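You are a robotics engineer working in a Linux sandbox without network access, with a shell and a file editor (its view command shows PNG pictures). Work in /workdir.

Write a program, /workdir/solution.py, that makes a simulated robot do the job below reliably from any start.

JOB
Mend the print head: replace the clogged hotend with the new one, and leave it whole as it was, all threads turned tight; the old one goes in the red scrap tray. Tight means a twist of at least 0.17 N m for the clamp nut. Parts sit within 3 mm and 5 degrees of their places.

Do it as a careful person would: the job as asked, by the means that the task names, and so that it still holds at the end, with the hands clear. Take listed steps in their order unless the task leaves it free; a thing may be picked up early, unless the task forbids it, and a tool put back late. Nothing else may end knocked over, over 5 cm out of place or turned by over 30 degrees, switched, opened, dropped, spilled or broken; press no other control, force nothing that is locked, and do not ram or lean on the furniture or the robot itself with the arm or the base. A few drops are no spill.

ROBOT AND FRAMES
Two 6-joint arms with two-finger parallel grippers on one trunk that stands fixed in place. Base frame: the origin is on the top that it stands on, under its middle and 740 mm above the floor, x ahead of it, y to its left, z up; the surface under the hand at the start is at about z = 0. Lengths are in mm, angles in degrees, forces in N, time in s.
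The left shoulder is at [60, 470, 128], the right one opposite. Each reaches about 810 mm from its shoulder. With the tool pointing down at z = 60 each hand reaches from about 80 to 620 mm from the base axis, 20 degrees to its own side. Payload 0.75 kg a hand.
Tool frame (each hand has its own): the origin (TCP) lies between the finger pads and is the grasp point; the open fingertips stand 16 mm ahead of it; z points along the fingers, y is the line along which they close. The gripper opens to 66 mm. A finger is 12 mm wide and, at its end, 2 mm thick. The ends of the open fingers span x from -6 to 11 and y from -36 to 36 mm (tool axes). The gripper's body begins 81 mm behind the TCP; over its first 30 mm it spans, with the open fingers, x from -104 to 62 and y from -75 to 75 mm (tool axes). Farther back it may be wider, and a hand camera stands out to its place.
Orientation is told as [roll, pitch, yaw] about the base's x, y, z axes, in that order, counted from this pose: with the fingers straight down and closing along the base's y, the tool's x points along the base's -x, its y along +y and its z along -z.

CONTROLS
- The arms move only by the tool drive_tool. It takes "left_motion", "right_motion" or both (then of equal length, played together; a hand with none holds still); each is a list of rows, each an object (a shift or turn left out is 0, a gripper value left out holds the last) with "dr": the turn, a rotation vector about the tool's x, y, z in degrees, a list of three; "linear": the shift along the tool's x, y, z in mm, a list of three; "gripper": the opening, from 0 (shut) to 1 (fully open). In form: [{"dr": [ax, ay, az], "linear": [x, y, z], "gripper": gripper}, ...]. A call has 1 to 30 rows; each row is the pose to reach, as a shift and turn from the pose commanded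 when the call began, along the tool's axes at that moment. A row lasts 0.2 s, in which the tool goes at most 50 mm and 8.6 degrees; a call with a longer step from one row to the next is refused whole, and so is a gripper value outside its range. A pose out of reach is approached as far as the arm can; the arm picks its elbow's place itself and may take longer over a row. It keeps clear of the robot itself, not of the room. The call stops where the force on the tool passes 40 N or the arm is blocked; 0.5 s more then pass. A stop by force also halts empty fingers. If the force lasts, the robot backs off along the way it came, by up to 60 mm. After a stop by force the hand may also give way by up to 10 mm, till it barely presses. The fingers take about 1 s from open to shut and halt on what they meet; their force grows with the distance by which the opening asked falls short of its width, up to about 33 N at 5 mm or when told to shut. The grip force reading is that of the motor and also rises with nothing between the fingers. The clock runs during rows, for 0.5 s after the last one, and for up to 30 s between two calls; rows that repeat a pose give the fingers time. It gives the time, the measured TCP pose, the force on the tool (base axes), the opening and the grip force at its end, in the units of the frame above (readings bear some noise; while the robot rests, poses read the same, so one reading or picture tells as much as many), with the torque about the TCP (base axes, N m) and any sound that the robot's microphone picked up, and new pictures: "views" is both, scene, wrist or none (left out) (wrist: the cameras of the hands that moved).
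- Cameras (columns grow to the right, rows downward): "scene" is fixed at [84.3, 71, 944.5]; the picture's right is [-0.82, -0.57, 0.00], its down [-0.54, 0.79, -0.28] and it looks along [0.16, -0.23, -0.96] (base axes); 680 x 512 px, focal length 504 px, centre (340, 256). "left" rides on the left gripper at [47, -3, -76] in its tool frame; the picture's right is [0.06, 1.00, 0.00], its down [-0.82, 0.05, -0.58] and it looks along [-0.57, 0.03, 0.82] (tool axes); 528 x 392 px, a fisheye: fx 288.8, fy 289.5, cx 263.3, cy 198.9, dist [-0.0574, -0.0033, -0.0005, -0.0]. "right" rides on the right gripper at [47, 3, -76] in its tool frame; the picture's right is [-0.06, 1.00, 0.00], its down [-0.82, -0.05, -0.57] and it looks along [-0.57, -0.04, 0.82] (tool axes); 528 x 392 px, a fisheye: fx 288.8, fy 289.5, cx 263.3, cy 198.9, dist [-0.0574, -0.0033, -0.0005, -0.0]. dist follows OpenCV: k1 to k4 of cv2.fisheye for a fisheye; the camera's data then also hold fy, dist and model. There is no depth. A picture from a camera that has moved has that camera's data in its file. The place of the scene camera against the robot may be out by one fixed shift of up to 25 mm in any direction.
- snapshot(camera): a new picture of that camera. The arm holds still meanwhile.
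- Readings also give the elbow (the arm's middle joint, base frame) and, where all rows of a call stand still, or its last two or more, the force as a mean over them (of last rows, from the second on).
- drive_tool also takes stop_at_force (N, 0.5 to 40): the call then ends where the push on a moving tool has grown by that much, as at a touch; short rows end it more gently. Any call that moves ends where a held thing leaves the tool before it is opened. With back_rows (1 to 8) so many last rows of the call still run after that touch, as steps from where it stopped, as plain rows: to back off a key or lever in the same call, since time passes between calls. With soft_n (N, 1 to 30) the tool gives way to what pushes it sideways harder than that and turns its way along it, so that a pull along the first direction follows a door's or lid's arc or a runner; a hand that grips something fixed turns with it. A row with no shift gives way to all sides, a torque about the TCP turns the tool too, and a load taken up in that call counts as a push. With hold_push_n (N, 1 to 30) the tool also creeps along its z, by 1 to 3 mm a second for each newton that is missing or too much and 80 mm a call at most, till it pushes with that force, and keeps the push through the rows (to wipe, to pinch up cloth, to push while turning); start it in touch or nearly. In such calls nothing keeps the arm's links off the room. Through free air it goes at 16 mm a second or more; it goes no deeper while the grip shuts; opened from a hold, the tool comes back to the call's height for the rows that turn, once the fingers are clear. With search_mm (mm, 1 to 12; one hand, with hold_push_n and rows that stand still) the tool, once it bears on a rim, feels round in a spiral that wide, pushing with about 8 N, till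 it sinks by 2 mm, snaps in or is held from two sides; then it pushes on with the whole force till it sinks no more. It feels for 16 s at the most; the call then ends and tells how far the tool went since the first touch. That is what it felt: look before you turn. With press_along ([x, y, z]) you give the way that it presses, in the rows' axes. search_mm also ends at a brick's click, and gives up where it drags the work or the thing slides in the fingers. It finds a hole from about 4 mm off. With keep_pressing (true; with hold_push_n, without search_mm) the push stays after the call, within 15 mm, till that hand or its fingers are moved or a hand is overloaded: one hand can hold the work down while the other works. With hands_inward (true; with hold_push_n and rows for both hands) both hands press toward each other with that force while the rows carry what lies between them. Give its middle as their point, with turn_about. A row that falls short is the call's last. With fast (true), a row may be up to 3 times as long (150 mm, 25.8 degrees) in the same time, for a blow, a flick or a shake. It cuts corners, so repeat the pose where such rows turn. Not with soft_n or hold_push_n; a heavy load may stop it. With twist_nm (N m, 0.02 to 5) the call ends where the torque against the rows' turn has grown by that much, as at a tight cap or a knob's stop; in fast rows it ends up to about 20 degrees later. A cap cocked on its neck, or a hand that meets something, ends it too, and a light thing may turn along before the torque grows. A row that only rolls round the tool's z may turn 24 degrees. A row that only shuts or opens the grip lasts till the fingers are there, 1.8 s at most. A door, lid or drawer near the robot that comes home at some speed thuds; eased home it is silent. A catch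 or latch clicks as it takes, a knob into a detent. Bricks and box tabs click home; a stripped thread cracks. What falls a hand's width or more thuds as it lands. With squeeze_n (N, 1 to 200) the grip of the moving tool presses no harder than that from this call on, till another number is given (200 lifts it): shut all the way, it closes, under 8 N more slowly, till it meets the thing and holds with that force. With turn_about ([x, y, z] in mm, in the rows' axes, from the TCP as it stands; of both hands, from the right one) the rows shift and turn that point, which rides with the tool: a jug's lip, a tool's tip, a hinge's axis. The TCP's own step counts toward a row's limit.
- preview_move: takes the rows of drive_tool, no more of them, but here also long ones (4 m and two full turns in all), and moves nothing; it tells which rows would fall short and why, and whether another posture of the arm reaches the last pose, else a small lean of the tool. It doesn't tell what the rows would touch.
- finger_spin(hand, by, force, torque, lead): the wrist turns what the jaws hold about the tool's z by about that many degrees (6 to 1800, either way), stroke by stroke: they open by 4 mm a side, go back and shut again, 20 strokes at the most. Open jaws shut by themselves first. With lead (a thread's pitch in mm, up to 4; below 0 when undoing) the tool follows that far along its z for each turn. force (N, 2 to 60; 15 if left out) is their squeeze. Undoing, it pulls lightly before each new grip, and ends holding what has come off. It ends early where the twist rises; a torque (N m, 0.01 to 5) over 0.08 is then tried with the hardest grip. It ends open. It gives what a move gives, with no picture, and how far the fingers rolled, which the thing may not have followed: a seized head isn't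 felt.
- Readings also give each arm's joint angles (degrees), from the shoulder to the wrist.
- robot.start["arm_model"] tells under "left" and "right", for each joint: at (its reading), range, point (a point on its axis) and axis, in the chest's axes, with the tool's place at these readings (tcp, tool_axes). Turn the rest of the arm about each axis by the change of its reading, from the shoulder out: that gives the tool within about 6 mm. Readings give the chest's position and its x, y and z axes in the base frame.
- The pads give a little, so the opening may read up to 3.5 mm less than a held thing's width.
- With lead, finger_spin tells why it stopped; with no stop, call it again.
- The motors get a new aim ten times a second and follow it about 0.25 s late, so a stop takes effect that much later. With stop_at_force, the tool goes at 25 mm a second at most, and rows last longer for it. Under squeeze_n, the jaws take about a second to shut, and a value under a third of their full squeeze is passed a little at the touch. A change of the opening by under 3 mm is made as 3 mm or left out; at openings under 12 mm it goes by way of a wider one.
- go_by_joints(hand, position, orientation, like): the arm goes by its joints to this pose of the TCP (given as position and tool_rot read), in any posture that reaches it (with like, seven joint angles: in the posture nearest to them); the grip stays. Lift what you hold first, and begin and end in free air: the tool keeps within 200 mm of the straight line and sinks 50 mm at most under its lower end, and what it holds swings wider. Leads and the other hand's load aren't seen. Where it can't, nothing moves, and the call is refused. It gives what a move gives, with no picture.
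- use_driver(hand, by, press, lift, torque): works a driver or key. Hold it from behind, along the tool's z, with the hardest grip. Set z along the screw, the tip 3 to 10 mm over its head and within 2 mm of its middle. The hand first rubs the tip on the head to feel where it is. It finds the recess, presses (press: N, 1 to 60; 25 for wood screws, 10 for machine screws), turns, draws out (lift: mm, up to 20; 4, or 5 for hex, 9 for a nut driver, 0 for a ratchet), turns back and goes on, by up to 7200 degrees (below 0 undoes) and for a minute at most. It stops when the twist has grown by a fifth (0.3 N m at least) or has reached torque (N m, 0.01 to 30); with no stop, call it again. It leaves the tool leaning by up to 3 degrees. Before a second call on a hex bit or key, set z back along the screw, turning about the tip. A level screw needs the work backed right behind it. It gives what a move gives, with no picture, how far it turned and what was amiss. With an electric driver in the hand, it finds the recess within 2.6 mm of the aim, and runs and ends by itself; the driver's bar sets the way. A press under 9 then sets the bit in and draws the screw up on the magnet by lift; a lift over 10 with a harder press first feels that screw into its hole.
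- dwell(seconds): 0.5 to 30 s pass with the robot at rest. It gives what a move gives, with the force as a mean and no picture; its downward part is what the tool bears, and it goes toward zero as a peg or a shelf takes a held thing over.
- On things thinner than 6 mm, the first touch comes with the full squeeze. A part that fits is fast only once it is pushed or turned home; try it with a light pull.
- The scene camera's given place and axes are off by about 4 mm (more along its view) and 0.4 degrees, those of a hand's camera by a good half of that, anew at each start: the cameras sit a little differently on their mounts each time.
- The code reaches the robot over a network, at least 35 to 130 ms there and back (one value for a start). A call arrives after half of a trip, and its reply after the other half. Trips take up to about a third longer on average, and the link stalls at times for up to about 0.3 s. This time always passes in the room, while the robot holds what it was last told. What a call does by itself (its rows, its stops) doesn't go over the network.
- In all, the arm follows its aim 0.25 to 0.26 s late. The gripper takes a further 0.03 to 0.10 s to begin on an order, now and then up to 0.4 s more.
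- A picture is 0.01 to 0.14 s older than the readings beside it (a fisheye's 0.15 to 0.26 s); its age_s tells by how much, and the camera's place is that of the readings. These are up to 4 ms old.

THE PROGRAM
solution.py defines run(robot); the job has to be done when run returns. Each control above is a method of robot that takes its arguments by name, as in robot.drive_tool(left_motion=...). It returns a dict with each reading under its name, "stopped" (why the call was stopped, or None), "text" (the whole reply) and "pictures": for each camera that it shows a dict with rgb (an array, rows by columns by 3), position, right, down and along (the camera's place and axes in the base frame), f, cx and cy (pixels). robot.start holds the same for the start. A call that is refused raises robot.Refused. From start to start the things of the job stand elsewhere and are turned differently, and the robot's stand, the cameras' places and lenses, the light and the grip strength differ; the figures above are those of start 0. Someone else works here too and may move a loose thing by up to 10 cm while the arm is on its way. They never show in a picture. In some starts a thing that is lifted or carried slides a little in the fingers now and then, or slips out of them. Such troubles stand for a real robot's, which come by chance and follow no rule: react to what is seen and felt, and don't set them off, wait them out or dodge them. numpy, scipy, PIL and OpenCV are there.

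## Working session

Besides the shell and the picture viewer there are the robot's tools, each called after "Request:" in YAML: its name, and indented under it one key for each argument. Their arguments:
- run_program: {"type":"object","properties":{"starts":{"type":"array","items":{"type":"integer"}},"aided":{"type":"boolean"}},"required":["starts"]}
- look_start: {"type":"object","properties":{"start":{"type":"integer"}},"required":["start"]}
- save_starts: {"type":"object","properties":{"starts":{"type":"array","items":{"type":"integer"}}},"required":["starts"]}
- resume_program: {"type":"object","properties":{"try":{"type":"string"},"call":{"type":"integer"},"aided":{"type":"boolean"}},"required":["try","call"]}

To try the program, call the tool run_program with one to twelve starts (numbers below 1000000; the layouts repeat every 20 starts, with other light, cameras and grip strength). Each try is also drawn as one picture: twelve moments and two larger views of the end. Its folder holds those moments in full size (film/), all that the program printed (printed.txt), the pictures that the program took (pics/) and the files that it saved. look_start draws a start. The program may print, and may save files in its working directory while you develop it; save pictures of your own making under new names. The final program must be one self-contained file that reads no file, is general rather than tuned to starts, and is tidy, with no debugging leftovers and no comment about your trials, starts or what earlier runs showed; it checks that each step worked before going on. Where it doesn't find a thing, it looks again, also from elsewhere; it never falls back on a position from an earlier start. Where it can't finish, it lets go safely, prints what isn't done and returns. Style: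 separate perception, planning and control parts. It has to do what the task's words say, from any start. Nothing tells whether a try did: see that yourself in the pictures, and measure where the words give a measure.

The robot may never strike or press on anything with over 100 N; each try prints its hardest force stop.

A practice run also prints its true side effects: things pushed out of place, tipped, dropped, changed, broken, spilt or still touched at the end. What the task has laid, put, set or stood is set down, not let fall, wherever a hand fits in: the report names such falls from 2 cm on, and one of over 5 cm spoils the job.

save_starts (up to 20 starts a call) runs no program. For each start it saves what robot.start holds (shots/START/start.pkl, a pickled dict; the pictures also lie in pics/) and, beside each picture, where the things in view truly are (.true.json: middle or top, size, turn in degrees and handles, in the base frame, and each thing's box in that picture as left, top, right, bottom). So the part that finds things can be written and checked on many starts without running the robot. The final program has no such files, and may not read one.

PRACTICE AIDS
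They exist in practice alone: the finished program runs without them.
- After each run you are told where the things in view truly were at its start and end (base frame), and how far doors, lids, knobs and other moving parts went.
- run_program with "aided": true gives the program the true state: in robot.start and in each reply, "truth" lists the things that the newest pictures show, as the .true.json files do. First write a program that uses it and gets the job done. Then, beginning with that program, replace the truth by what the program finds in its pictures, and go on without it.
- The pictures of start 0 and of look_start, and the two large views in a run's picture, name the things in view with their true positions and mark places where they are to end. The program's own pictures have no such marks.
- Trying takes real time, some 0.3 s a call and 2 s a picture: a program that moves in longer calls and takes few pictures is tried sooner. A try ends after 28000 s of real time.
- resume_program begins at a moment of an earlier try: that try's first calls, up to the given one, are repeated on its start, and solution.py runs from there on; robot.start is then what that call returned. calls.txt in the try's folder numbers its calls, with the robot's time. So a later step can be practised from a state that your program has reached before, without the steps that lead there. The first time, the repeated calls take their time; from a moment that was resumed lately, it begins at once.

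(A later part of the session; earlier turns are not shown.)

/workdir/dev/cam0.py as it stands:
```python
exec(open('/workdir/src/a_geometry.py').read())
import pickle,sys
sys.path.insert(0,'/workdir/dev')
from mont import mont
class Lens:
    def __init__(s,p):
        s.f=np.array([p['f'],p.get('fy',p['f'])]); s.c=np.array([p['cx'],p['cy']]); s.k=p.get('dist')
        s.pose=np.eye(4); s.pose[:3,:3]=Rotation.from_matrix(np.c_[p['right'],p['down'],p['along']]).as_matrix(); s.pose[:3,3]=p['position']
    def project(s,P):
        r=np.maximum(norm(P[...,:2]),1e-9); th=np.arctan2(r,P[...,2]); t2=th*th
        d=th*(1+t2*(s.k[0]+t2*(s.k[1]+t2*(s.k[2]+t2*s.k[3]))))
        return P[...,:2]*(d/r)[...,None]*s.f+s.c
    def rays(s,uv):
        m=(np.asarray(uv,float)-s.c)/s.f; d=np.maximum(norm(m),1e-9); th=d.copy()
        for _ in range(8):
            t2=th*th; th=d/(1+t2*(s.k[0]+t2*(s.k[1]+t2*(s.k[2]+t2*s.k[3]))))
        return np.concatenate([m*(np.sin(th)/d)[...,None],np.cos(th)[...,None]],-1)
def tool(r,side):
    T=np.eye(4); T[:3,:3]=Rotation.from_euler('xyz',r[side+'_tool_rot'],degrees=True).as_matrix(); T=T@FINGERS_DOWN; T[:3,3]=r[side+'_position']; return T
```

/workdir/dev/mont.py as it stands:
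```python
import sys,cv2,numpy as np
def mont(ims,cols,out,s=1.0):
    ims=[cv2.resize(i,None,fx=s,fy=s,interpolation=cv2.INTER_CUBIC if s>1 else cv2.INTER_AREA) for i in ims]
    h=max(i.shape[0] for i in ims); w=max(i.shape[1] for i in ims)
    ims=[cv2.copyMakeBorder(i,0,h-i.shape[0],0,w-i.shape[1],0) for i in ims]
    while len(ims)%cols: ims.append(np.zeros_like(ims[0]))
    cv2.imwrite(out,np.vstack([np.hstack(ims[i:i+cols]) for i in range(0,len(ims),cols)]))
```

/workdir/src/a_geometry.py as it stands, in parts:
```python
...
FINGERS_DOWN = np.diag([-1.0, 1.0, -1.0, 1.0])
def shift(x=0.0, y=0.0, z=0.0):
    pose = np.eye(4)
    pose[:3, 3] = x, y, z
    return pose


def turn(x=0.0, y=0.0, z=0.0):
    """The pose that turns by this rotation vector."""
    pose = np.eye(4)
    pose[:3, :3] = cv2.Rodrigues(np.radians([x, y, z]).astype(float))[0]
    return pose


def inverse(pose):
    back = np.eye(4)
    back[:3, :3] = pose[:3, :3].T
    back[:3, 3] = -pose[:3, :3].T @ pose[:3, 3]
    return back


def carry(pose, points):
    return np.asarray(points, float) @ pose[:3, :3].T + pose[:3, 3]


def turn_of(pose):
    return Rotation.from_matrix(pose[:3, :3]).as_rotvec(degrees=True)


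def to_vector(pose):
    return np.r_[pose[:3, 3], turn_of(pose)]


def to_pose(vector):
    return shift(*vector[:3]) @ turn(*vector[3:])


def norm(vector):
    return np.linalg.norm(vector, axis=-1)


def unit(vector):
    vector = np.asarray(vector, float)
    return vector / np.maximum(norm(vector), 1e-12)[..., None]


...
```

View /workdir/view/a.png

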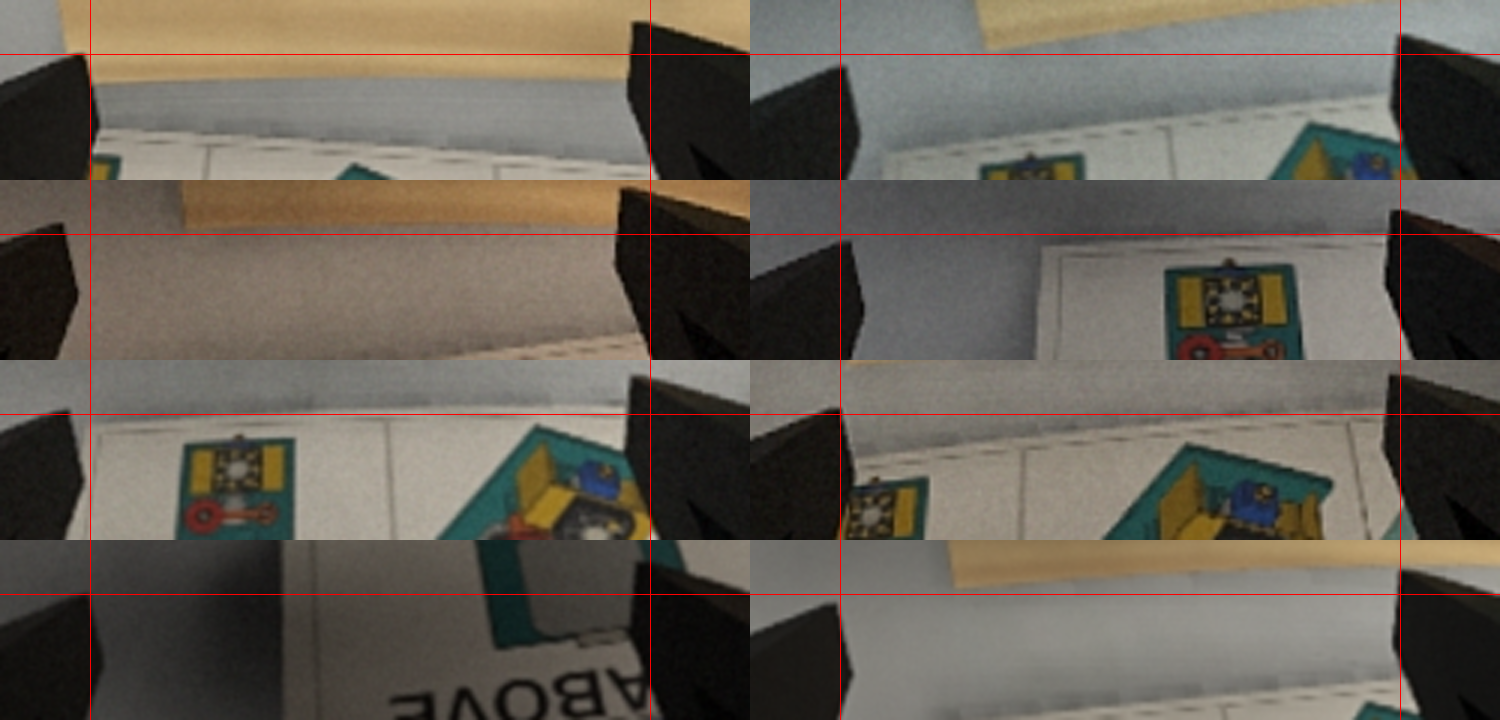

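```bash
cd /workdir && cat > src/b_shapes.py <<'EOF'

# =============================================================================
# Shapes: every thing is drawn as a few convex solids
# =============================================================================


class Solid:
    """A convex solid between two matching polygons."""

    def __init__(self, material, foot, top, smooth=False, outlined=True):
        foot, top = np.asarray(foot, float), np.asarray(top, float)
        self.material, self.outlined = material, outlined
        self.corners = np.vstack([foot, top])
        self.middle = self.corners.mean(0)
        self.radius = norm(self.corners - self.middle).max()
        foot_next, top_next = np.roll(foot, -1, 0), np.roll(top, -1, 0)
        normals = unit(np.vstack([np.cross(top_next - foot, top - foot_next),
                                  np.cross(foot, foot_next).sum(0), np.cross(top, top_next).sum(0)]))
        anchors = np.vstack([(foot + foot_next + top + top_next) / 4, foot.mean(0), top.mean(0)])
        self.normals = normals * np.sign(((anchors - self.middle) * normals).sum(1))[:, None]
        self.offsets = (self.normals * anchors).sum(1)
        n = len(foot)
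        side = np.arange(n)
        self.starts = np.vstack([foot, top, foot])
        self.ends = np.vstack([foot_next, top_next, top])
        self.faces = np.c_[np.r_[side, side, side], np.r_[[n] * n, [n + 1] * n, np.roll(side, 1)]]
        self.sharp = np.r_[[True] * (2 * n), [not smooth] * n]

    def hit(self, origin, rays):
        """How far each ray goes till it enters the solid, and by which face."""
        rate = rays @ self.normals.T
        rate[np.abs(rate) < 1e-9] = 1e-9
        reach = (self.offsets - self.normals @ origin) / rate
        entries = np.where(rate < 0, reach, -np.inf)
        entry = entries.max(1)
        leave = np.where(rate > 0, reach, np.inf).min(1)
        return np.where((entry < leave) & (entry > 0), entry, np.inf), entries.argmax(1)


def slab(material, outline, z, **style):
    return Solid(material, *[[(x, y, level) for x, y in outline] for level in z], **style)


def box(material, x, y, z, cut=0.0, **style):
    """A box; its upright edges may be cut off."""
    (x0, x1), (y0, y1) = x, y
    if not cut:
        return slab(material, [(x0, y0), (x1, y0), (x1, y1), (x0, y1)], z, **style)
    return slab(material, [(x0, y0 + cut), (x0 + cut, y0), (x1 - cut, y0), (x1, y0 + cut),
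                           (x1, y1 - cut), (x1 - cut, y1), (x0 + cut, y1), (x0, y1 - cut)], z, **style)


def circle(radius, sides=32):
    angles = np.arange(sides) * 2 * np.pi / sides
    return radius * np.c_[np.cos(angles), np.sin(angles)]


def post(material, middle, radius, z, **style):
    """An upright cylinder, or with two radii a cone."""
    ends = [[(x, y, level) for x, y in circle(r) + middle] for r, level in zip(np.broadcast_to(radius, 2), z)]
    return Solid(material, *ends, smooth=True, **style)


def rod(material, radius, x, **style):
    """A cylinder or cone along x."""
    ends = [[(place, y, z) for y, z in circle(r)] for r, place in zip(np.broadcast_to(radius, 2), x)]
    return Solid(material, *ends, smooth=True, **style)


class Shape:
    """Solids, with points sampled along their edges."""

    def __init__(self, solids, spacing=1.5):
        self.solids = solids
        self.corners = np.vstack([solid.corners for solid in solids])
        columns = []
        for index, solid in enumerate(solids):
            if not solid.outlined:
                continue
            spans = solid.ends - solid.starts
            counts = np.clip(np.round(norm(spans) / spacing), 1, 90).astype(int)
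            edge = np.repeat(np.arange(len(counts)), counts)
            part = np.concatenate([(np.arange(count) + 0.5) / count for count in counts])
            weight = np.minimum(norm(spans) / counts / spacing, 1.0)
            columns.append((solid.starts[edge] + part[:, None] * spans[edge], unit(spans)[edge],
                            solid.normals[solid.faces[edge]], solid.sharp[edge], weight[edge],
                            np.full(len(edge), index), edge, part))
        (self.points, self.tangents, self.sides, self.sharp, self.weights, self.owner, self.edge, self.part) = map(np.concatenate, zip(*columns))

EOF
cat > src/d_vision.py <<'EOF'

# =============================================================================
# Perception: pictures, colours, and fitting shapes to edges
# =============================================================================

MATERIAL_NAMES = list(MATERIALS)
MATERIAL_TABLE = np.array(list(MATERIALS.values()), float)
ANYTHING = MATERIAL_NAMES.index("anything")


def tint_of(rgb):
    """Red against green, blue against green, and brightness, all as logarithms."""
    logs = np.log(np.maximum(rgb, 0) + 10.0)
    return np.stack([logs[..., 0] - logs[..., 1], logs[..., 2] - logs[..., 1], logs.max(-1)], -1)


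def likeness(rgb, material):
    """How well colours go with materials (0 to 1), whatever shade lies on them."""
    table = MATERIAL_TABLE[material]
    colour, spread, darkest, brightest = table[..., :3], table[..., 3], table[..., 4], table[..., 5]
    level = np.maximum(rgb.max(-1), 1.0)
    expected = colour * (np.clip(level, darkest, brightest) / colour.max(-1))[..., None]
    miss = tint_of(rgb) - tint_of(expected)
    off = (miss[..., 0] ** 2 + miss[..., 1] ** 2) / spread ** 2 + (miss[..., 2] / 0.35) ** 2
    return 1 / (1 + off / 3) ** 2


class View:
    """One picture, with its lens and the pose of its camera."""

    def __init__(self, picture, balance=(1.0, 1.0, 1.0)):
        self.rgb = picture["rgb"].astype(np.float32) * np.float32(balance)
        self.focal = np.array([picture["f"], picture.get("fy", picture["f"])])
        self.centre = np.array([picture["cx"], picture["cy"]])
        self.dist = picture.get("dist") if picture.get("model") == "fisheye" else None
        self.told = shift(*picture["position"])
        axes = np.c_[picture["right"], picture["down"], picture["along"]]
        self.told[:3, :3] = Rotation.from_matrix(axes).as_matrix()
        self.pose = self.told.copy()
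        self.clear = np.ones(self.rgb.shape[:2], bool)

    def _stretch(self, angle):
        return 1 + sum(k * angle ** (2 * i + 2) for i, k in enumerate(self.dist))

    def project(self, local):
        """Pixels of points given in the camera's frame."""
        if self.dist is None:
            return local[..., :2] / np.maximum(local[..., 2:], 1e-6) * self.focal + self.centre
        radius = np.maximum(norm(local[..., :2]), 1e-9)
        angle = np.arctan2(radius, local[..., 2])
        return local[..., :2] * (angle * self._stretch(angle) / radius)[..., None] * self.focal + self.centre

    def rays(self, pixels):
        """Unit rays of pixels, in the camera's frame."""
        flat = (np.asarray(pixels, float) - self.centre) / self.focal
        if self.dist is None:
            return unit(np.concatenate([flat, np.ones_like(flat[..., :1])], -1))
        radius = angle = np.maximum(norm(flat), 1e-9)
        for _ in range(7):
            angle = radius / self._stretch(angle)
        return np.concatenate([flat * (np.sin(angle) / radius)[..., None], np.cos(angle)[..., None]], -1)

    def pixels(self, points):
        return self.project(carry(inverse(self.pose), points))

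    def at_height(self, pixels, z):
        """Where the rays of pixels meet the level z."""
        rays = self.rays(pixels) @ self.pose[:3, :3].T
        return self.pose[:3, 3] + rays * (z - self.pose[2, 3]) / np.minimum(rays[..., 2:], -1e-3)

    def shows(self, pixels, margin=4):
        rows, columns = self.clear.shape
        u, v = pixels[..., 0], pixels[..., 1]
        inside = (u > margin) & (u < columns - 1 - margin) & (v > margin) & (v < rows - 1 - margin)
        if self.dist is not None:
            inside &= norm((pixels - self.centre) / self.focal) < 0.92
        return inside & self.clear[np.clip(v, 0, rows - 1).astype(int), np.clip(u, 0, columns - 1).astype(int)]

    def colours(self, pixels):
        grid = pixels.reshape(len(pixels), -1, 2).astype(np.float32)
        found = cv2.remap(self.rgb, grid, None, cv2.INTER_LINEAR, borderMode=cv2.BORDER_REPLICATE)
        return found.reshape(pixels.shape[:-1] + (3,))

    def cast(self, pixels, things):
        """Distance, material and face number of what each pixel should show of things, as (shape, pose)."""
        rays = self.rays(pixels)
        distance = np.full(len(rays), np.inf)
        material, face = np.full(len(rays), ANYTHING), np.full(len(rays), -1)
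        first_face = 0
        for shape, pose in things:
            camera = inverse(pose) @ self.pose
            origin, local = camera[:3, 3], rays @ camera[:3, :3].T
            for solid in shape.solids:
                toward = solid.middle - origin
                near = np.flatnonzero(toward @ toward - (local @ toward) ** 2 < solid.radius ** 2)
                if len(near):
                    reach, entered = solid.hit(origin, local[near])
                    nearer = reach < distance[near]
                    near = near[nearer]
                    distance[near], face[near] = reach[nearer], first_face + entered[nearer]
                    material[near] = MATERIAL_NAMES.index(solid.material)
                first_face += len(solid.normals)
        return distance, material, face


class Edges:
    """A shape's visible edge points in one view, each with the picture's edges that it may belong to."""

    STEP = 0.5

    def __init__(self, view, shape, pose, others, reach):
        self.view = view
        local = inverse(view.pose) @ pose
        facing = np.einsum("nij,nj->ni", shape.sides, inverse(local)[:3, 3] - shape.points) > 0
        index = np.flatnonzero((facing[:, 0] != facing[:, 1]) | (shape.sharp & facing[:, 0]))
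        points = carry(local, shape.points[index])
        pixels = view.project(points)
        keep = view.shows(pixels) & (points[:, 2] > 5)
        index, points, pixels = index[keep], points[keep], pixels[keep]
        things = [(shape, pose)] + list(others)
        keep = view.cast(pixels, things)[0] > norm(points) - 0.6
        index, points, pixels = index[keep], points[keep], pixels[keep]
        along = view.project(points + 0.1 * shape.tangents[index] @ local[:3, :3].T) - pixels
        self.index, self.points, self.pixels = index, shape.points[index], pixels
        self.across = unit(along) @ np.array([[0.0, 1.0], [-1.0, 0.0]])
        if not len(index):
            self.weights, self.places, self.merits = np.zeros(0), np.zeros((0, 1)), np.zeros((0, 1))
            return
        beside = pixels + np.array([-2.2, -0.5, 0.5, 2.2])[:, None, None] * self.across
        distance, material, _ = (part.reshape(4, -1) for part in view.cast(beside.reshape(-1, 2), things))
        self.material = material
        plain = (material[0] == material[1]) & (material[2] == material[3])
        crease = material[1] == material[2]
        foreshortening = np.minimum(norm(along) * 5, 1.0)
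        self.weights = shape.weights[index] * foreshortening * np.where(plain, 1.0, 0.25) * np.where(crease, 0.3, 1.0)
        self._search(unit(along), material[1], material[2], reach)

    def _search(self, along, before, after, reach):
        """Find the steps in colour across each edge point and rate them."""
        steps = np.arange(-reach - 3, reach + 3.01, self.STEP)
        lines = (self.pixels[:, None, None] + steps[:, None, None] * self.across[:, None, None]
                 + np.array([-1.5, -0.5, 0.5, 1.5])[:, None] * along[:, None, None])
        profile = self.view.colours(lines).mean(2)
        smooth = gaussian_filter1d(profile, 1.0, axis=1)
        slope = norm(gaussian_filter1d(profile, 1.2, axis=1, order=1))
        left, middle, right = slope[:, 3:-5], slope[:, 4:-4], slope[:, 5:-3]
        peak = (middle > left) & (middle >= right)
        places = steps[4:-4] + self.STEP * np.clip((right - left) / (4 * middle - 2 * left - 2 * right + 1e-6), -1, 1)
        contrast = middle / np.sqrt(smooth[:, 4:-4].mean(-1) + 25)
        match = likeness(smooth[:, :-8], before[:, None]) * likeness(smooth[:, 8:], after[:, None])
        merits = peak * contrast ** 2 / (contrast ** 2 + 0.3 ** 2) * (0.03 + 0.97 * np.sqrt(match))
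        merits *= self.view.shows(lines[:, 4:-4, 1], 1)
        best = np.argsort(-merits, 1)[:, :5]
        self.places, self.merits = np.take_along_axis(places, best, 1), np.take_along_axis(merits, best, 1)

    def moved(self, pose):
        """How far each point lies across its edge from where it was sampled, with the shape at this pose."""
        return ((self.view.pixels(carry(pose, self.points)) - self.pixels) * self.across).sum(1)

    def pulls(self, moved, blur):
        """Each point's distance to its likeliest edge, and how much that counts."""
        misses = self.places - moved[:, None]
        votes = self.merits / (1 + (misses / blur) ** 2) ** 2
        best = np.arange(len(votes)), votes.argmax(1)
        return misses[best], votes[best] * self.weights


class Fit:
    """The pose at which a shape's edges lie best on those of the views.

    slack is how far the pose may be from the guess, along and about the axes of the pivot.
    score is the share of the expected edges that were found, support their number, and
    doubt the standard deviation that is left along and about the pivot's axes.
    """

    def __init__(self, views, shape, guess, slack, others=(), reaches=(10, 4), pivot=None, start=None):
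        pivot = guess if pivot is None else pivot
        mount = inverse(pivot) @ guess
        prior = np.diag(1 / np.square(np.asarray(slack, float)))
        state = np.zeros(6) if start is None else to_vector(inverse(pivot) @ start @ inverse(mount))

        def posed(vector):
            return pivot @ to_pose(vector) @ mount

        def moved(vector):
            return [edges.moved(posed(vector)) for edges in self.edges]

        for reach in reaches:
            self.edges = [Edges(view, shape, posed(state), others, reach) for view in views]
            rates = np.stack([np.concatenate(moved(state + 0.01 * axis)) for axis in np.eye(6)], 1) / 0.01
            for blur in np.geomspace(reach, 1.5, 8):
                pulls = [edges.pulls(offsets, blur) for edges, offsets in zip(self.edges, moved(state))]
                misses, votes = map(np.concatenate, zip(*pulls))
                weighted = rates.T * votes / blur ** 2
                sureness = weighted @ rates + prior
                state = state + np.linalg.solve(sureness, weighted @ misses - prior @ state)
        self.pose, self.state, self.misses, self.votes = posed(state), state, misses, votes
        self.support = votes.sum()
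        self.score = self.support / (sum(edges.weights.sum() for edges in self.edges) + 3)
        self.doubt = np.sqrt(np.diag(np.linalg.inv(sureness)))

EOF
python3 -c "
exec(open('dev/cam0.py').read())
L=[r for r in pickle.load(open('runs/002_start0/log.pkl','rb')) if r['tag']=='head']
def gam(i): return np.ascontiguousarray((255*(i[...,::-1]/255.)**.7).astype(np.uint8))
ims=[gam(L[i]['pictures']['right']['rgb'])[::-1,::-1][y:y+230,x:x+190].copy() for i,x,y in ((0,165,10),(1,170,50))]
L=[r for r in pickle.load(open('runs/002_start0/log.pkl','rb')) if r['tag']=='leaf']
ims+=[gam(L[5]['pictures']['right']['rgb'])[::-1,::-1][100:330,190:380].copy()]
mont(ims,3,'view/a.png',3.4)
"
```

```text
(no output)
```

View /workdir/view/a.png

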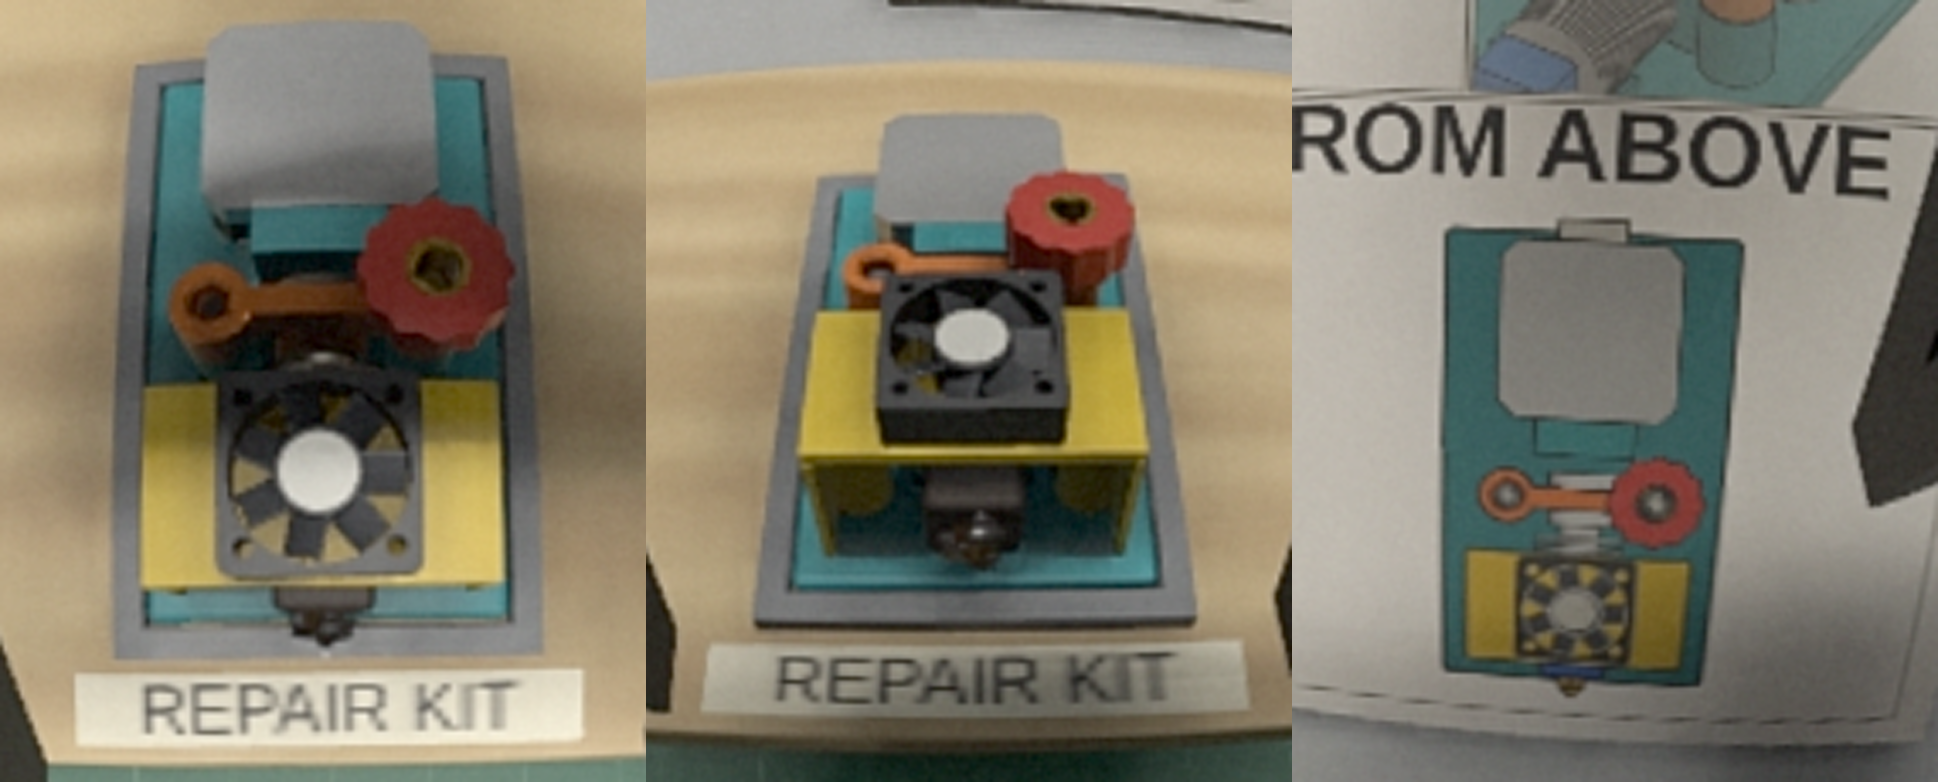

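```bash
cd /workdir && python3 -c "
exec(open('dev/cam0.py').read())
np.set_printoptions(precision=1,suppress=True,linewidth=200)
L=[r for r in pickle.load(open('runs/002_start0/log.pkl','rb')) if r['tag']=='head']
p=L[0]['pictures']['right']; l=Lens(p); im=p['rgb']
def px(x,y): return np.array([527-((x+.5)/3.4-.5+165),391-((y+.5)/3.4-.5+10)])
obs=[((146,622),(-52,34,15)),((507,620),(-52,-34,15)),((166,82),(64,34,15)),((480,77),(64,-34,15)),((141,587),(-47,28,48)),((505,584),(-47,-28,48)),((147,386),(-15,28,48)),((500,381),(-15,-28,48)),((319,470),(-31,0,58)),((438,265),(0,-18,59)),((210,302),(0,18,45))]
C0=shift(-290,55,0)@l.pose
f=lambda v:(l.project(carry(inverse(C0@to_pose(v)),[o[1] for o in obs]))-np.array([px(*o[0]) for o in obs])).ravel()
r=least_squares(f,np.zeros(6)); print(r.x,r.fun); C=C0@to_pose(r.x)
def at(x,y,z):
    d=C[:3,:3]@l.rays(px(x,y)); return C[:3,3]+d*(z-C[2,3])/d[2]
for n,x,y,z in [('frame',113,658,13),('frame',543,654,13),('frame',136,63,13),('frame',508,57,13),('label',75,675,9),('label',583,740,9),('board',320,765,9),('motor',320,21,52),('motor',320,204,52),('motor',202,120,52),('motor',435,120,52),('motor',222,208,52),('blk',251,207,40),('blk',251,252,40),('bar',300,283,45),('bar',300,315,45),('fan',216,480,58),('fan',320,578,58),('hub',277,470,58),('brass',406,265,59),('hole',187,302,45)]: print(n,at(x,y,z))
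for n,x,y in [('wood',40,600),('wood',580,100),('wood',600,400),('frame',200,645),('frame',125,400),('teal',180,150),('teal',420,605),('teal',160,360),('yellow',180,450),('yellow',460,540),('motor',320,100),('red',480,290),('orange',290,298),('hub',319,470),('fan',320,570),('label',100,710),('mat',300,778),('finger',10,700)]:
    u,v=px(x,y).round().astype(int); print(n,im[v-1:v+2,u-1:u+2].mean((0,1)))
"
```

```text
[ 2.5 -6.   4.5 -2.1  2.8 -2.3] [-0.1  0.  -0.3  0.4  0.2 -0.3 -0.3 -0.2 -0.1 -0.1  0.   0.1  0.9  0.1  0.3  0.1 -0.2 -0.1 -0.3 -0.6 -0.2  0.5]
frame [-58.8  41.1  13. ]
frame [-58.8 -41.1  13. ]
frame [71.9 41.5 13. ]
frame [ 71.7 -40.8  13. ]
label [-62.3  49.9   9. ]
label [-75.9 -50.1   9. ]
board [-79.8   1.6   9. ]
motor [52.6 -0.2 52. ]
motor [14.  -0.1 52. ]
motor [31.4 19.6 52. ]
motor [ 30.5 -19.3  52. ]
motor [13.8 15.6 52. ]
blk [19.4 12.1 40. ]
blk [10.6 12.  40. ]
bar [ 2.6  3.3 45. ]
bar [-3.1  3.3 45. ]
fan [-32.2  14.9  58. ]
fan [-46.4   0.1  58. ]
hub [-30.9   6.1  58. ]
brass [  0.2 -13.1  59. ]
hole [-0.1 21.9 45. ]
wood [163.2 141.7 101. ]
wood [137.9 111.8  76.8]
wood [73.3 60.7 40.6]
frame [112.7 112.3 110.6]
frame [55.3 55.4 54.7]
teal [43.9 92.2 93.8]
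teal [ 71.7 106.  106.8]
teal [16.9 32.2 31.8]
yellow [108.1  88.3  28.6]
yellow [201.7 171.7  76.1]
motor [110.1 109.3 106.7]
red [61.3 15.6 12.2]
orange [67.3 30.2  8.3]
hub [184.9 182.9 171. ]
fan [88.7 83.7 72.8]
label [216.6 207.9 179.8]
mat [ 79.8 104.9  88.1]
finger [28.3 27.7 21.6]
```

```bash
cd /workdir && cat > src/c_materials.py <<'EOF'

# Each material: its colour, the spread of its tint, and the least and most of its brightest channel.
MATERIALS = {
    "anything": (100, 100, 100, 1.50, 1, 400),
    "wood": (150, 120, 78, 0.13, 25, 300),
    "mat": (50, 95, 68, 0.18, 8, 200),
    "label": (205, 196, 168, 0.08, 60, 300),
    "grey": (98, 100, 103, 0.13, 10, 220),
    "steel": (110, 110, 106, 0.16, 10, 300),
    "white": (185, 183, 175, 0.08, 70, 300),
    "black": (30, 29, 27, 0.18, 1, 70),
    "finger": (22, 21, 19, 0.20, 1, 40),
    "teal": (32, 88, 92, 0.22, 8, 220),
    "yellow": (150, 120, 28, 0.26, 18, 300),
    "orange": (140, 62, 20, 0.24, 15, 300),
    "red": (130, 30, 25, 0.24, 15, 300),
    "brass": (110, 80, 25, 0.30, 8, 300),
    "blue": (25, 60, 135, 0.24, 12, 300),
    "burnt": (40, 33, 30, 0.20, 1, 100),
}
EOF
cat > dev/fitlib.py <<'EOF'
for _f in ('a_geometry','b_shapes','c_materials','d_vision'): exec(open(f'/workdir/src/{_f}.py').read())
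import pickle,sys,time,json
sys.path.insert(0,'/workdir/dev')
from mont import mont
np.set_printoptions(precision=2,suppress=True,linewidth=200)
def tool(r,side):
    T=np.eye(4); T[:3,:3]=Rotation.from_euler('xyz',r[side+'_tool_rot'],degrees=True).as_matrix(); T=T@FINGERS_DOWN; T[:3,3]=r[side+'_position']; return T
MOUNT0={'left':to_pose([46.6,-2.5,-76.6,-28.1,-26.45,83.65]),'right':to_pose([47.3,3.,-76.4,-26.85,-28.53,90.2])}
def mask_fingers(view,mount,w,m=2.5):
    hid=np.zeros(view.clear.shape,np.uint8)
    for sg in (-1,1):
        for pts in ([(6+m,-m,13+m),(-5-m,-m,13+m),(6+m,1+m,13+m),(18+m,-m,-42),(19+m,19+m,-42),(-20,-m,-56),(-20,19,-56)],
                    [(x,y,z) for x,z in ((19+m,-42),(26+m,-48),(29+m,-57),(20,-75),(-20,-75),(-20,-42)) for y in (-m,21+m)]):
            P=np.array(pts,float); P[:,1]=sg*(P[:,1]+w/2)
            t=np.linspace(0,1,7)[:,None,None,None]; P=(P[:,None]*t+P[None]*(1-t)).reshape(-1,3)
            cv2.fillConvexPoly(hid,cv2.convexHull(view.project(carry(inverse(mount),P)).round().astype(np.int32)),1)
    view.clear=hid==0
def draw(view,things,s=3,crop=None,gamma=.7,edges=True):
    im=(255*(np.clip(view.rgb[...,::-1],0,255)/255.)**gamma).astype(np.uint8)
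    im=cv2.resize(im,None,fx=s,fy=s,interpolation=cv2.INTER_CUBIC)
    for i,(sh,po) in enumerate(things if edges else []):
        e=Edges(view,sh,po,things[:i]+things[i+1:],2)
        if not len(e.index): continue
        m,v=e.pulls(np.zeros(len(e.index)),1.5); v=v/e.weights
        for p,vv in zip(e.pixels,v):
            q=((p+.5)*s-.5).round().astype(int); im[q[1]:q[1]+1+(s>3),q[0]:q[0]+1+(s>3)]=(0,255,0) if vv>.25 else (255,0,255)
    if crop is not None:
        c,h=crop; h=np.broadcast_to(h,2); c=view.pixels(np.array(c,float)); im=cv2.getRectSubPix(im,(int(2*h[0]*s)|1,int(2*h[1]*s)|1),tuple(map(float,(c*s).round())))
    return im[::-1,::-1].copy()
def fit_camera(view,shape,slack=(8,8,8,4,4,4),reaches=(24,12,6,3),pose=np.eye(4)):
    f=Fit([view],shape,pose,slack,reaches=reaches,pivot=view.pose)
    view.pose=pose@inverse(f.pose)@view.pose
    return f
def bundle(views,build,P,free,iters=3,reach=3,sig=2.0):
    """views have .key; build(P,key) gives a Shape in the frame of view.pose"""
    P=dict(P)
    for it in range(iters):
        keys={v.key for v in views}; S={k:build(P,k) for k in keys}; D={}
        for k in keys:
            s=S[k]; d=[]
            first=np.cumsum([0]+[len(o.starts) for o in s.solids]); ix=first[s.owner]+s.edge
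            for n in free:
                s2=build({**P,n:P[n]+.02},k); a=np.vstack([o.starts for o in s2.solids])[ix]; b=np.vstack([o.ends for o in s2.solids])[ix]
                d.append(a+(b-a)*s.part[:,None])
            D[k]=d
        H=np.eye(len(free))/sig**2; g=np.zeros(len(free)); sc=[]; rms=[]
        for v in views:
            f=fit_camera(v,S[v.key],reaches=(3,)); sc.append(f.score); rms.append(np.sqrt((f.misses**2*f.votes).sum()/f.votes.sum()))
            e=Edges(v,S[v.key],np.eye(4),(),reach); m,w=e.pulls(np.zeros(len(e.index)),max(1.5,reach*(1-it/max(iters-1,1))))
            A=np.stack([((v.pixels(d[e.index])-e.pixels)*e.across).sum(1)/.02 for d in D[v.key]],1)
            B=np.stack([e.moved(to_pose(.01*a))/.01 for a in np.eye(6)],1)
            K=np.linalg.inv(B.T*w@B+1e-4*np.eye(6)); AB=A.T*w@B
            H+=A.T*w@A-AB@K@AB.T; g+=A.T*w@m-AB@K@(B.T*w@m)
        dx=np.linalg.solve(H,g); sd=np.sqrt(np.diag(np.linalg.inv(H)))
        for n,d in zip(free,dx): P[n]+=d
    print('score',np.array(sc),'rms %.2f'%np.mean(rms))
    print(', '.join(f'{n}={P[n]:.2f}'+(f'(+-{s:.1f})' if s>.25 else '') for n,s in zip(free,sd)))
    return P
EOF
cat > dev/model1.py <<'EOF'
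P=dict(px1=64,fx0=-58.7,fx1=71,fy=41,fz=13,fix0=-52.7,fiy=34.7,fix1=64.7,lx0=-76,lx1=-62.3,ly=50,lz=9.1,mx0=20,mx1=62,my=21,mz=43,mc=4,bx0=10,by=12,bz=40,
 sx0=-47,sx1=-15,sy=28,sz=48,sz0=45.5,wy=25.5,wx0=-47,wx1=-15,fanx0=-46,fanx1=-16,fany=15,fanz=58,hubr=6,hubx=-31,hubz=58.02,nr=11.6,nz=59,brass=5,cr=7,cz=45,bar=2.8,hole=4,bx=-80,bzz=9,pz=15,cy=18)
def base_solids(P):
    g=type('o',(),P)
    return [box('wood',(g.bx,140),(-300,300),(0,g.bzz)),box('label',(g.lx0,g.lx1),(-g.ly,g.ly),(8,g.bzz+.1)),
      box('grey',(g.fx0,g.fx1),(-g.fy,g.fy),(g.bzz,g.fz)),box('black',(g.fix0,g.fix1),(-g.fiy,g.fiy),(9,g.fz+.02),outlined=False),
      box('teal',(-52,g.px1),(-34,34),(9,g.pz)),box('steel',(g.mx0,g.mx1),(-g.my,g.my),(15,g.mz),cut=g.mc),box('teal',(g.bx0,g.mx0),(-g.by,g.by),(15,g.bz))]
def shroud_solids(P):
    g=type('o',(),P)
    return [box('yellow',(g.sx0,g.sx1),(-g.sy,g.sy),(g.sz0,g.sz)),box('yellow',(g.wx0,g.wx1),(g.wy,g.sy),(15,g.sz0)),box('yellow',(g.wx0,g.wx1),(-g.sy,-g.wy),(15,g.sz0)),
       box('black',(g.fanx0,g.fanx1),(-g.fany,g.fany),(g.sz,g.fanz),cut=1.2),post('white',(g.hubx,0),g.hubr,(50,g.fanz+.02))]
def build(P,key):
    g=type('o',(),P)
    S=base_solids(P)+shroud_solids(P)
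    S+=[post('red',(0,-g.cy),g.nr,(45,g.nz)),post('brass',(0,-g.cy),g.brass,(46,g.nz+.02))]
    S+=[post('orange',(0,s*g.cy),g.cr,(31,g.cz)) for s in (-1,1)]+[box('orange',(-g.bar,g.bar),(-12,12),(36,g.cz)),post('black',(0,g.cy),g.hole,(40,g.cz+.02))]
    S+=[post('teal',(0,s*g.cy),7,(15,31),outlined=False) for s in (-1,1)]+[box('burnt',(-57,7),(-9,9),(22,40),outlined=False)]
    return Shape(S)
EOF
cat > dev/f1.py <<'EOF'
exec(open('/workdir/dev/fitlib.py').read()); exec(open('/workdir/dev/model1.py').read())
L=[r for r in pickle.load(open('runs/002_start0/log.pkl','rb')) if r['tag']=='head']
S=build(P,0); V=[]; corr=None
for r in L:
    v=View(r['pictures']['right']); v.key=0; mask_fingers(v,MOUNT0['right'],66)
    v.pose=shift(-290,55,0)@v.told@to_pose([2.5,-6,4.5,-2.1,2.8,-2.3]) if corr is None else corr@v.told
    t=time.time(); f=fit_camera(v,S); corr=v.pose@inverse(v.told)
    print('%.2f %.0f'%(f.score,f.support),v.pose[:3,3]-v.told[:3,3]+[290,-55,0],turn_of(corr),f.doubt,'%.2fs'%(time.time()-t)); V.append(v)
P=bundle(V,build,P,[k for k in P if k not in ('lz','hubz','fix0','fix1','fiy','pz')],iters=6,reach=6)
S=build(P,0)
mont([draw(V[i],[(S,np.eye(4))],3,((-10,0,30),(105,110))) for i in (0,3,5,6,10,11)],3,'view/a.png')
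EOF
python3 dev/f1.py
```

```text
0.46 354 [-5.45  2.57 -4.3 ] [ 2.73 -1.91  2.03] [0.46 0.48 0.25 0.16 0.16 0.08] 0.24s
0.48 345 [-6.73  3.41 -1.79] [ 1.77 -1.64  3.72] [0.56 0.46 0.29 0.15 0.18 0.09] 0.23s
0.43 236 [-9.17  3.94 -1.13] [ 0.87 -1.1   4.33] [0.81 0.78 0.52 0.2  0.2  0.1 ] 0.23s
0.48 263 [-4.49  4.59 -2.18] [ 1.7  -1.78  3.67] [0.63 0.44 0.36 0.13 0.2  0.13] 0.20s
0.47 280 [-3.52  5.33  0.11] [ 1.42 -1.72  3.61] [0.54 0.38 0.38 0.12 0.17 0.12] 0.20s
0.45 222 [-1.27  3.99  0.6 ] [ 1.01 -3.4   2.88] [0.64 0.5  0.51 0.13 0.18 0.14] 0.20s
0.40 258 [-4.37  7.96  1.98] [ 0.9  -1.88  3.4 ] [0.58 0.51 0.29 0.18 0.21 0.09] 0.21s
0.40 254 [-6.    8.78  0.43] [ 1.23 -1.45  3.63] [0.44 0.48 0.29 0.18 0.17 0.1 ] 0.17s
0.48 259 [-3.32  5.1   0.01] [ 1.52 -1.62  3.65] [0.53 0.39 0.38 0.12 0.16 0.11] 0.19s
0.45 312 [-6.51  3.5  -1.73] [ 1.73 -1.74  3.67] [0.69 0.58 0.35 0.17 0.19 0.1 ] 0.24s
0.47 296 [-8.75  3.48 -0.7 ] [ 1.72 -1.92  3.71] [0.68 0.44 0.3  0.13 0.21 0.13] 0.22s
0.47 290 [-9.48  5.55  1.94] [ 1.7 -1.8  3.8] [0.44 0.43 0.31 0.15 0.14 0.11] 0.21s
score [0.51 0.57 0.45 0.55 0.54 0.48 0.48 0.44 0.54 0.52 0.54 0.55] rms 0.35
px1=62.41(+-0.3), fx0=-58.99, fx1=70.52, fy=40.42, fz=13.75, lx0=-75.91, lx1=-62.01, ly=49.99, mx0=19.94, mx1=62.19, my=21.04, mz=37.65, mc=3.90, bx0=10.98, by=11.86, bz=37.79, sx0=-47.20, sx1=-15.03, sy=27.83, sz=46.55, sz0=44.53, wy=25.96, wx0=-46.93, wx1=-14.97, fanx0=-45.90, fanx1=-15.90, fany=14.98, fanz=56.45, hubr=5.85, hubx=-31.03, nr=11.57, nz=57.38, brass=4.80, cr=7.00, cz=43.26, bar=2.55, hole=3.29, bx=-79.70, bzz=8.14, cy=17.96
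```

View /workdir/view/a.png

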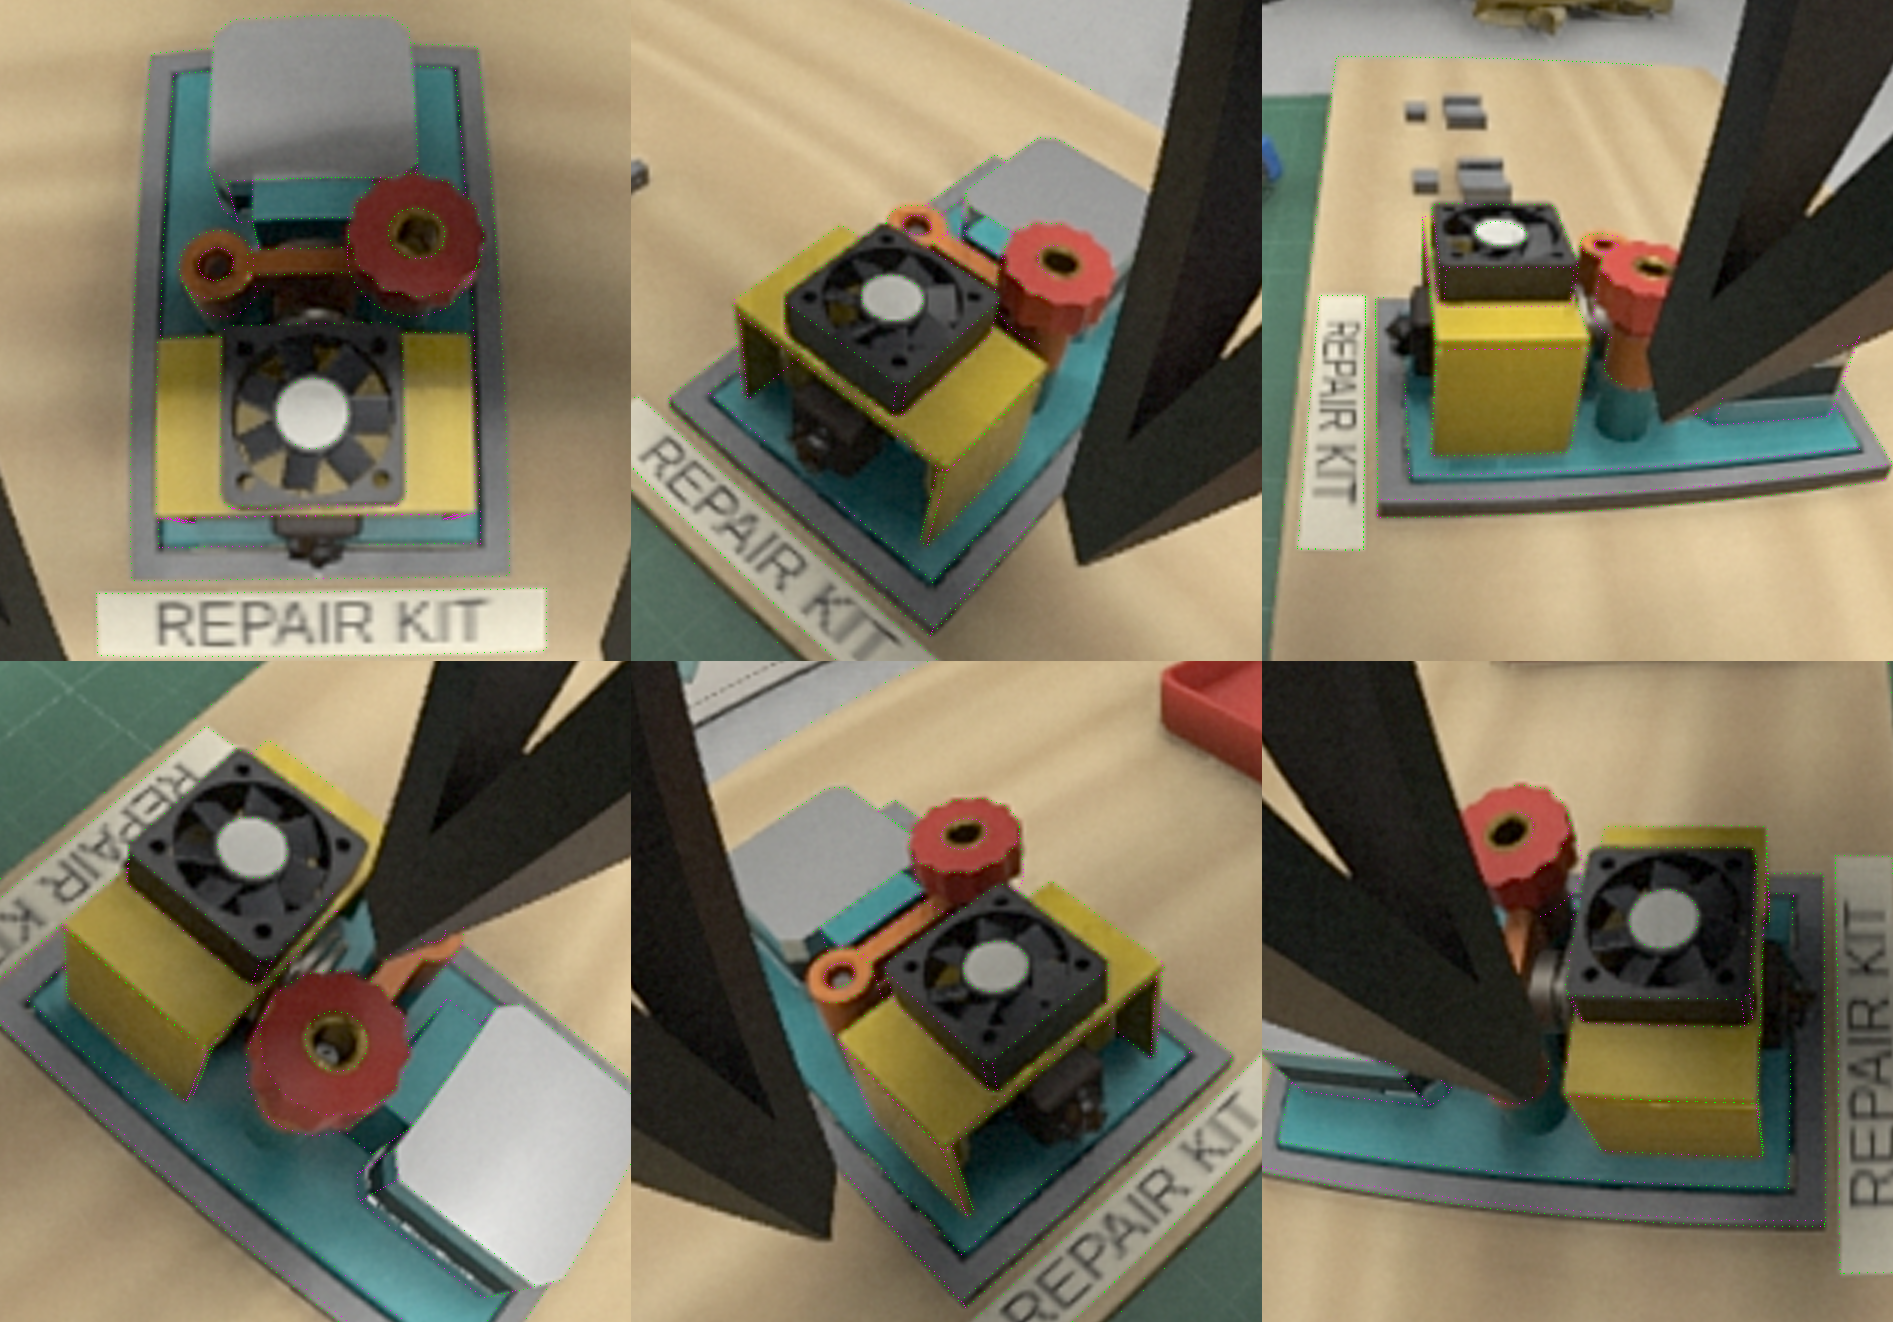

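```bash
cd /workdir && cat > dev/ctl0.py <<'EOF'
import pickle
np.set_printoptions(precision=2,suppress=True,linewidth=200)
LOG=[]
def save(): pickle.dump(LOG,open('log.pkl','wb'))
JOINTS=[0,1,3,4,5,6]
class Chain:
    def __init__(s,start,side):
        m=start['arm_model'][side]
        s.at=np.array(m['at'])[JOINTS]; s.pts=np.array(m['point'])[JOINTS]+start['chest position']; s.ax=unit(np.array(m['axis'])[JOINTS])
        s.T=shift(*(np.array(m['tcp'])+start['chest position'])); s.T[:3,:3]=Rotation.from_matrix(np.array(m['tool_axes']).T).as_matrix()
    def fk(s,q):
        M=np.eye(4); P=[];A=[]
        for p,a,d in zip(s.pts,s.ax,q-s.at):
            P.append(carry(M,p)); A.append(M[:3,:3]@a); M=M@shift(*p)@turn(*(a*d))@shift(*-p)
        T=M@s.T; P=np.array(P);A=np.array(A)
        return T,np.vstack([np.radians(np.cross(A,T[:3,3]-P)).T,A.T]),P
    def ik(s,T,q):
        for _ in range(8):
            X,J,_=s.fk(q); q=q+np.clip(np.linalg.solve(J,diff(T,X)),-30,30)
        return q
def diff(A,B): return np.r_[A[:3,3]-B[:3,3],turn_of(A@inverse(B))]
def nudged(T,v):
    X=turn(*v[3:])@T; X[:3,3]=T[:3,3]+v[:3]; return X
def tool(r,side):
    T=np.eye(4); T[:3,:3]=Rotation.from_euler('xyz',r[side+'_tool_rot'],degrees=True).as_matrix(); T=T@FINGERS_DOWN; T[:3,3]=r[side+'_position']; return T
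def down(x,y,z,yaw=0,pitch=0,roll=0): return shift(x,y,z)@turn(z=yaw)@turn(y=pitch)@turn(x=roll)@FINGERS_DOWN
class Arm:
    def __init__(s,robot,side):
        s.robot=robot; s.side=side; s.take(robot.start); s.aim=s.T.copy(); s.chain=Chain(robot.start,side)
    def take(s,r):
        s.r=r;k=s.side; s.T=tool(r,k); s.f=np.array(r[k+'_contact_force']); s.w=r[k+'_gripper_width']; s.q=np.array(r[k+'_joint angles'])[JOINTS]
    def drive(s,poses,grip=None,**kw):
        for i in range(0,len(poses),30):
            ch=poses[i:i+30]; rows=[]
            for T in ch:
                v=to_vector(inverse(s.aim)@T); rows.append({'linear':list(v[:3]),'dr':list(v[3:])})
                if grip is not None: rows[-1]['gripper']=grip/66
            r=s.robot.drive_tool(**{s.side+'_motion':rows},**kw); s.take(r); s.aim=ch[-1].copy()
            if r['stopped']: print('STOP',r['stopped']); s.aim=s.T.copy(); break
        return r
    def line(s,T,step=40,astep=8,A=None):
        A=s.aim if A is None else A
        v=diff(T,A); n=max(1,int(np.ceil(max(norm(v[:3])/step,norm(v[3:])/astep))))
        return [nudged(A,v*(i+1)/n) for i in range(n)]
    def go(s,T,hold=1,step=40,**kw): return s.drive(s.line(T,step)+[T]*hold,**kw)
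    def wiggle(s,T,a0,a1,n,rep=1):
        J=s.chain.fk(s.q)[1]; db=np.array([.3,.3,-.5,.45,-.45,.2])
        return [nudged(T,J@db*a*(-1)**i) for i,a in enumerate(np.linspace(a0,a1,n)) for _ in range(rep)]+[T]
    def snap(s,tag='',cam=None):
        r=s.robot.snapshot(camera=cam or s.side); r={**s.r,**r}; r['tag']=tag; r['side']=s.side; r['aim']=s.aim; LOG.append(r); return r
    def say(s,tag=''):
        e=diff(s.T,s.aim); print(tag,'t',s.r['time'],'p',s.T[:3,3],'err',e[:3],'dq',np.linalg.solve(s.chain.fk(s.q)[1],e),'f',s.f,'w',s.w)
EOF
cat src/a_geometry.py dev/ctl0.py > solution.py; cat >> solution.py <<'EOF'
def run(robot):
    L=Arm(robot,'left'); A=Arm(robot,'right')
    LOG.append({**robot.start,'tag':'start'})
    hx,hy,_=[o for o in robot.start['truth'] if o['name']=='hotend clamp'][0]['centre']
    L.go(down(hx+10,hy+250,130))
    for g in (44,22,66):
        L.go(L.aim,hold=2,grip=g); L.snap('grip')
    L.go(down(300,380,250))
    A.go(down(hx+20,hy+120,130))
    for g in (44,22,66):
        A.go(A.aim,hold=2,grip=g); A.snap('grip')
    T=down(hx-15,hy-10,95)
    rng=np.random.default_rng(0)
    for cfg in [(0,0,0,1),(3,.6,10,1),(2,.5,8,2),(2.2,.8,14,1)]:
        for d in [(10,10,10),(-10,-10,10),(10,-10,-10),(-10,10,-10)]:
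            A.go(shift(*d)@T,hold=1)
            A.drive(A.line(T)+A.wiggle(T,*cfg)); A.say(str(cfg))
            if cfg[0] in (0,3): A.snap('rep')
    for yaw in (-90,-45,45,90,135,180):
        A.go(down(hx-15,hy-10,95,yaw),hold=2); A.snap('yaw')
    save()
EOF
```

```text
(no output)
```

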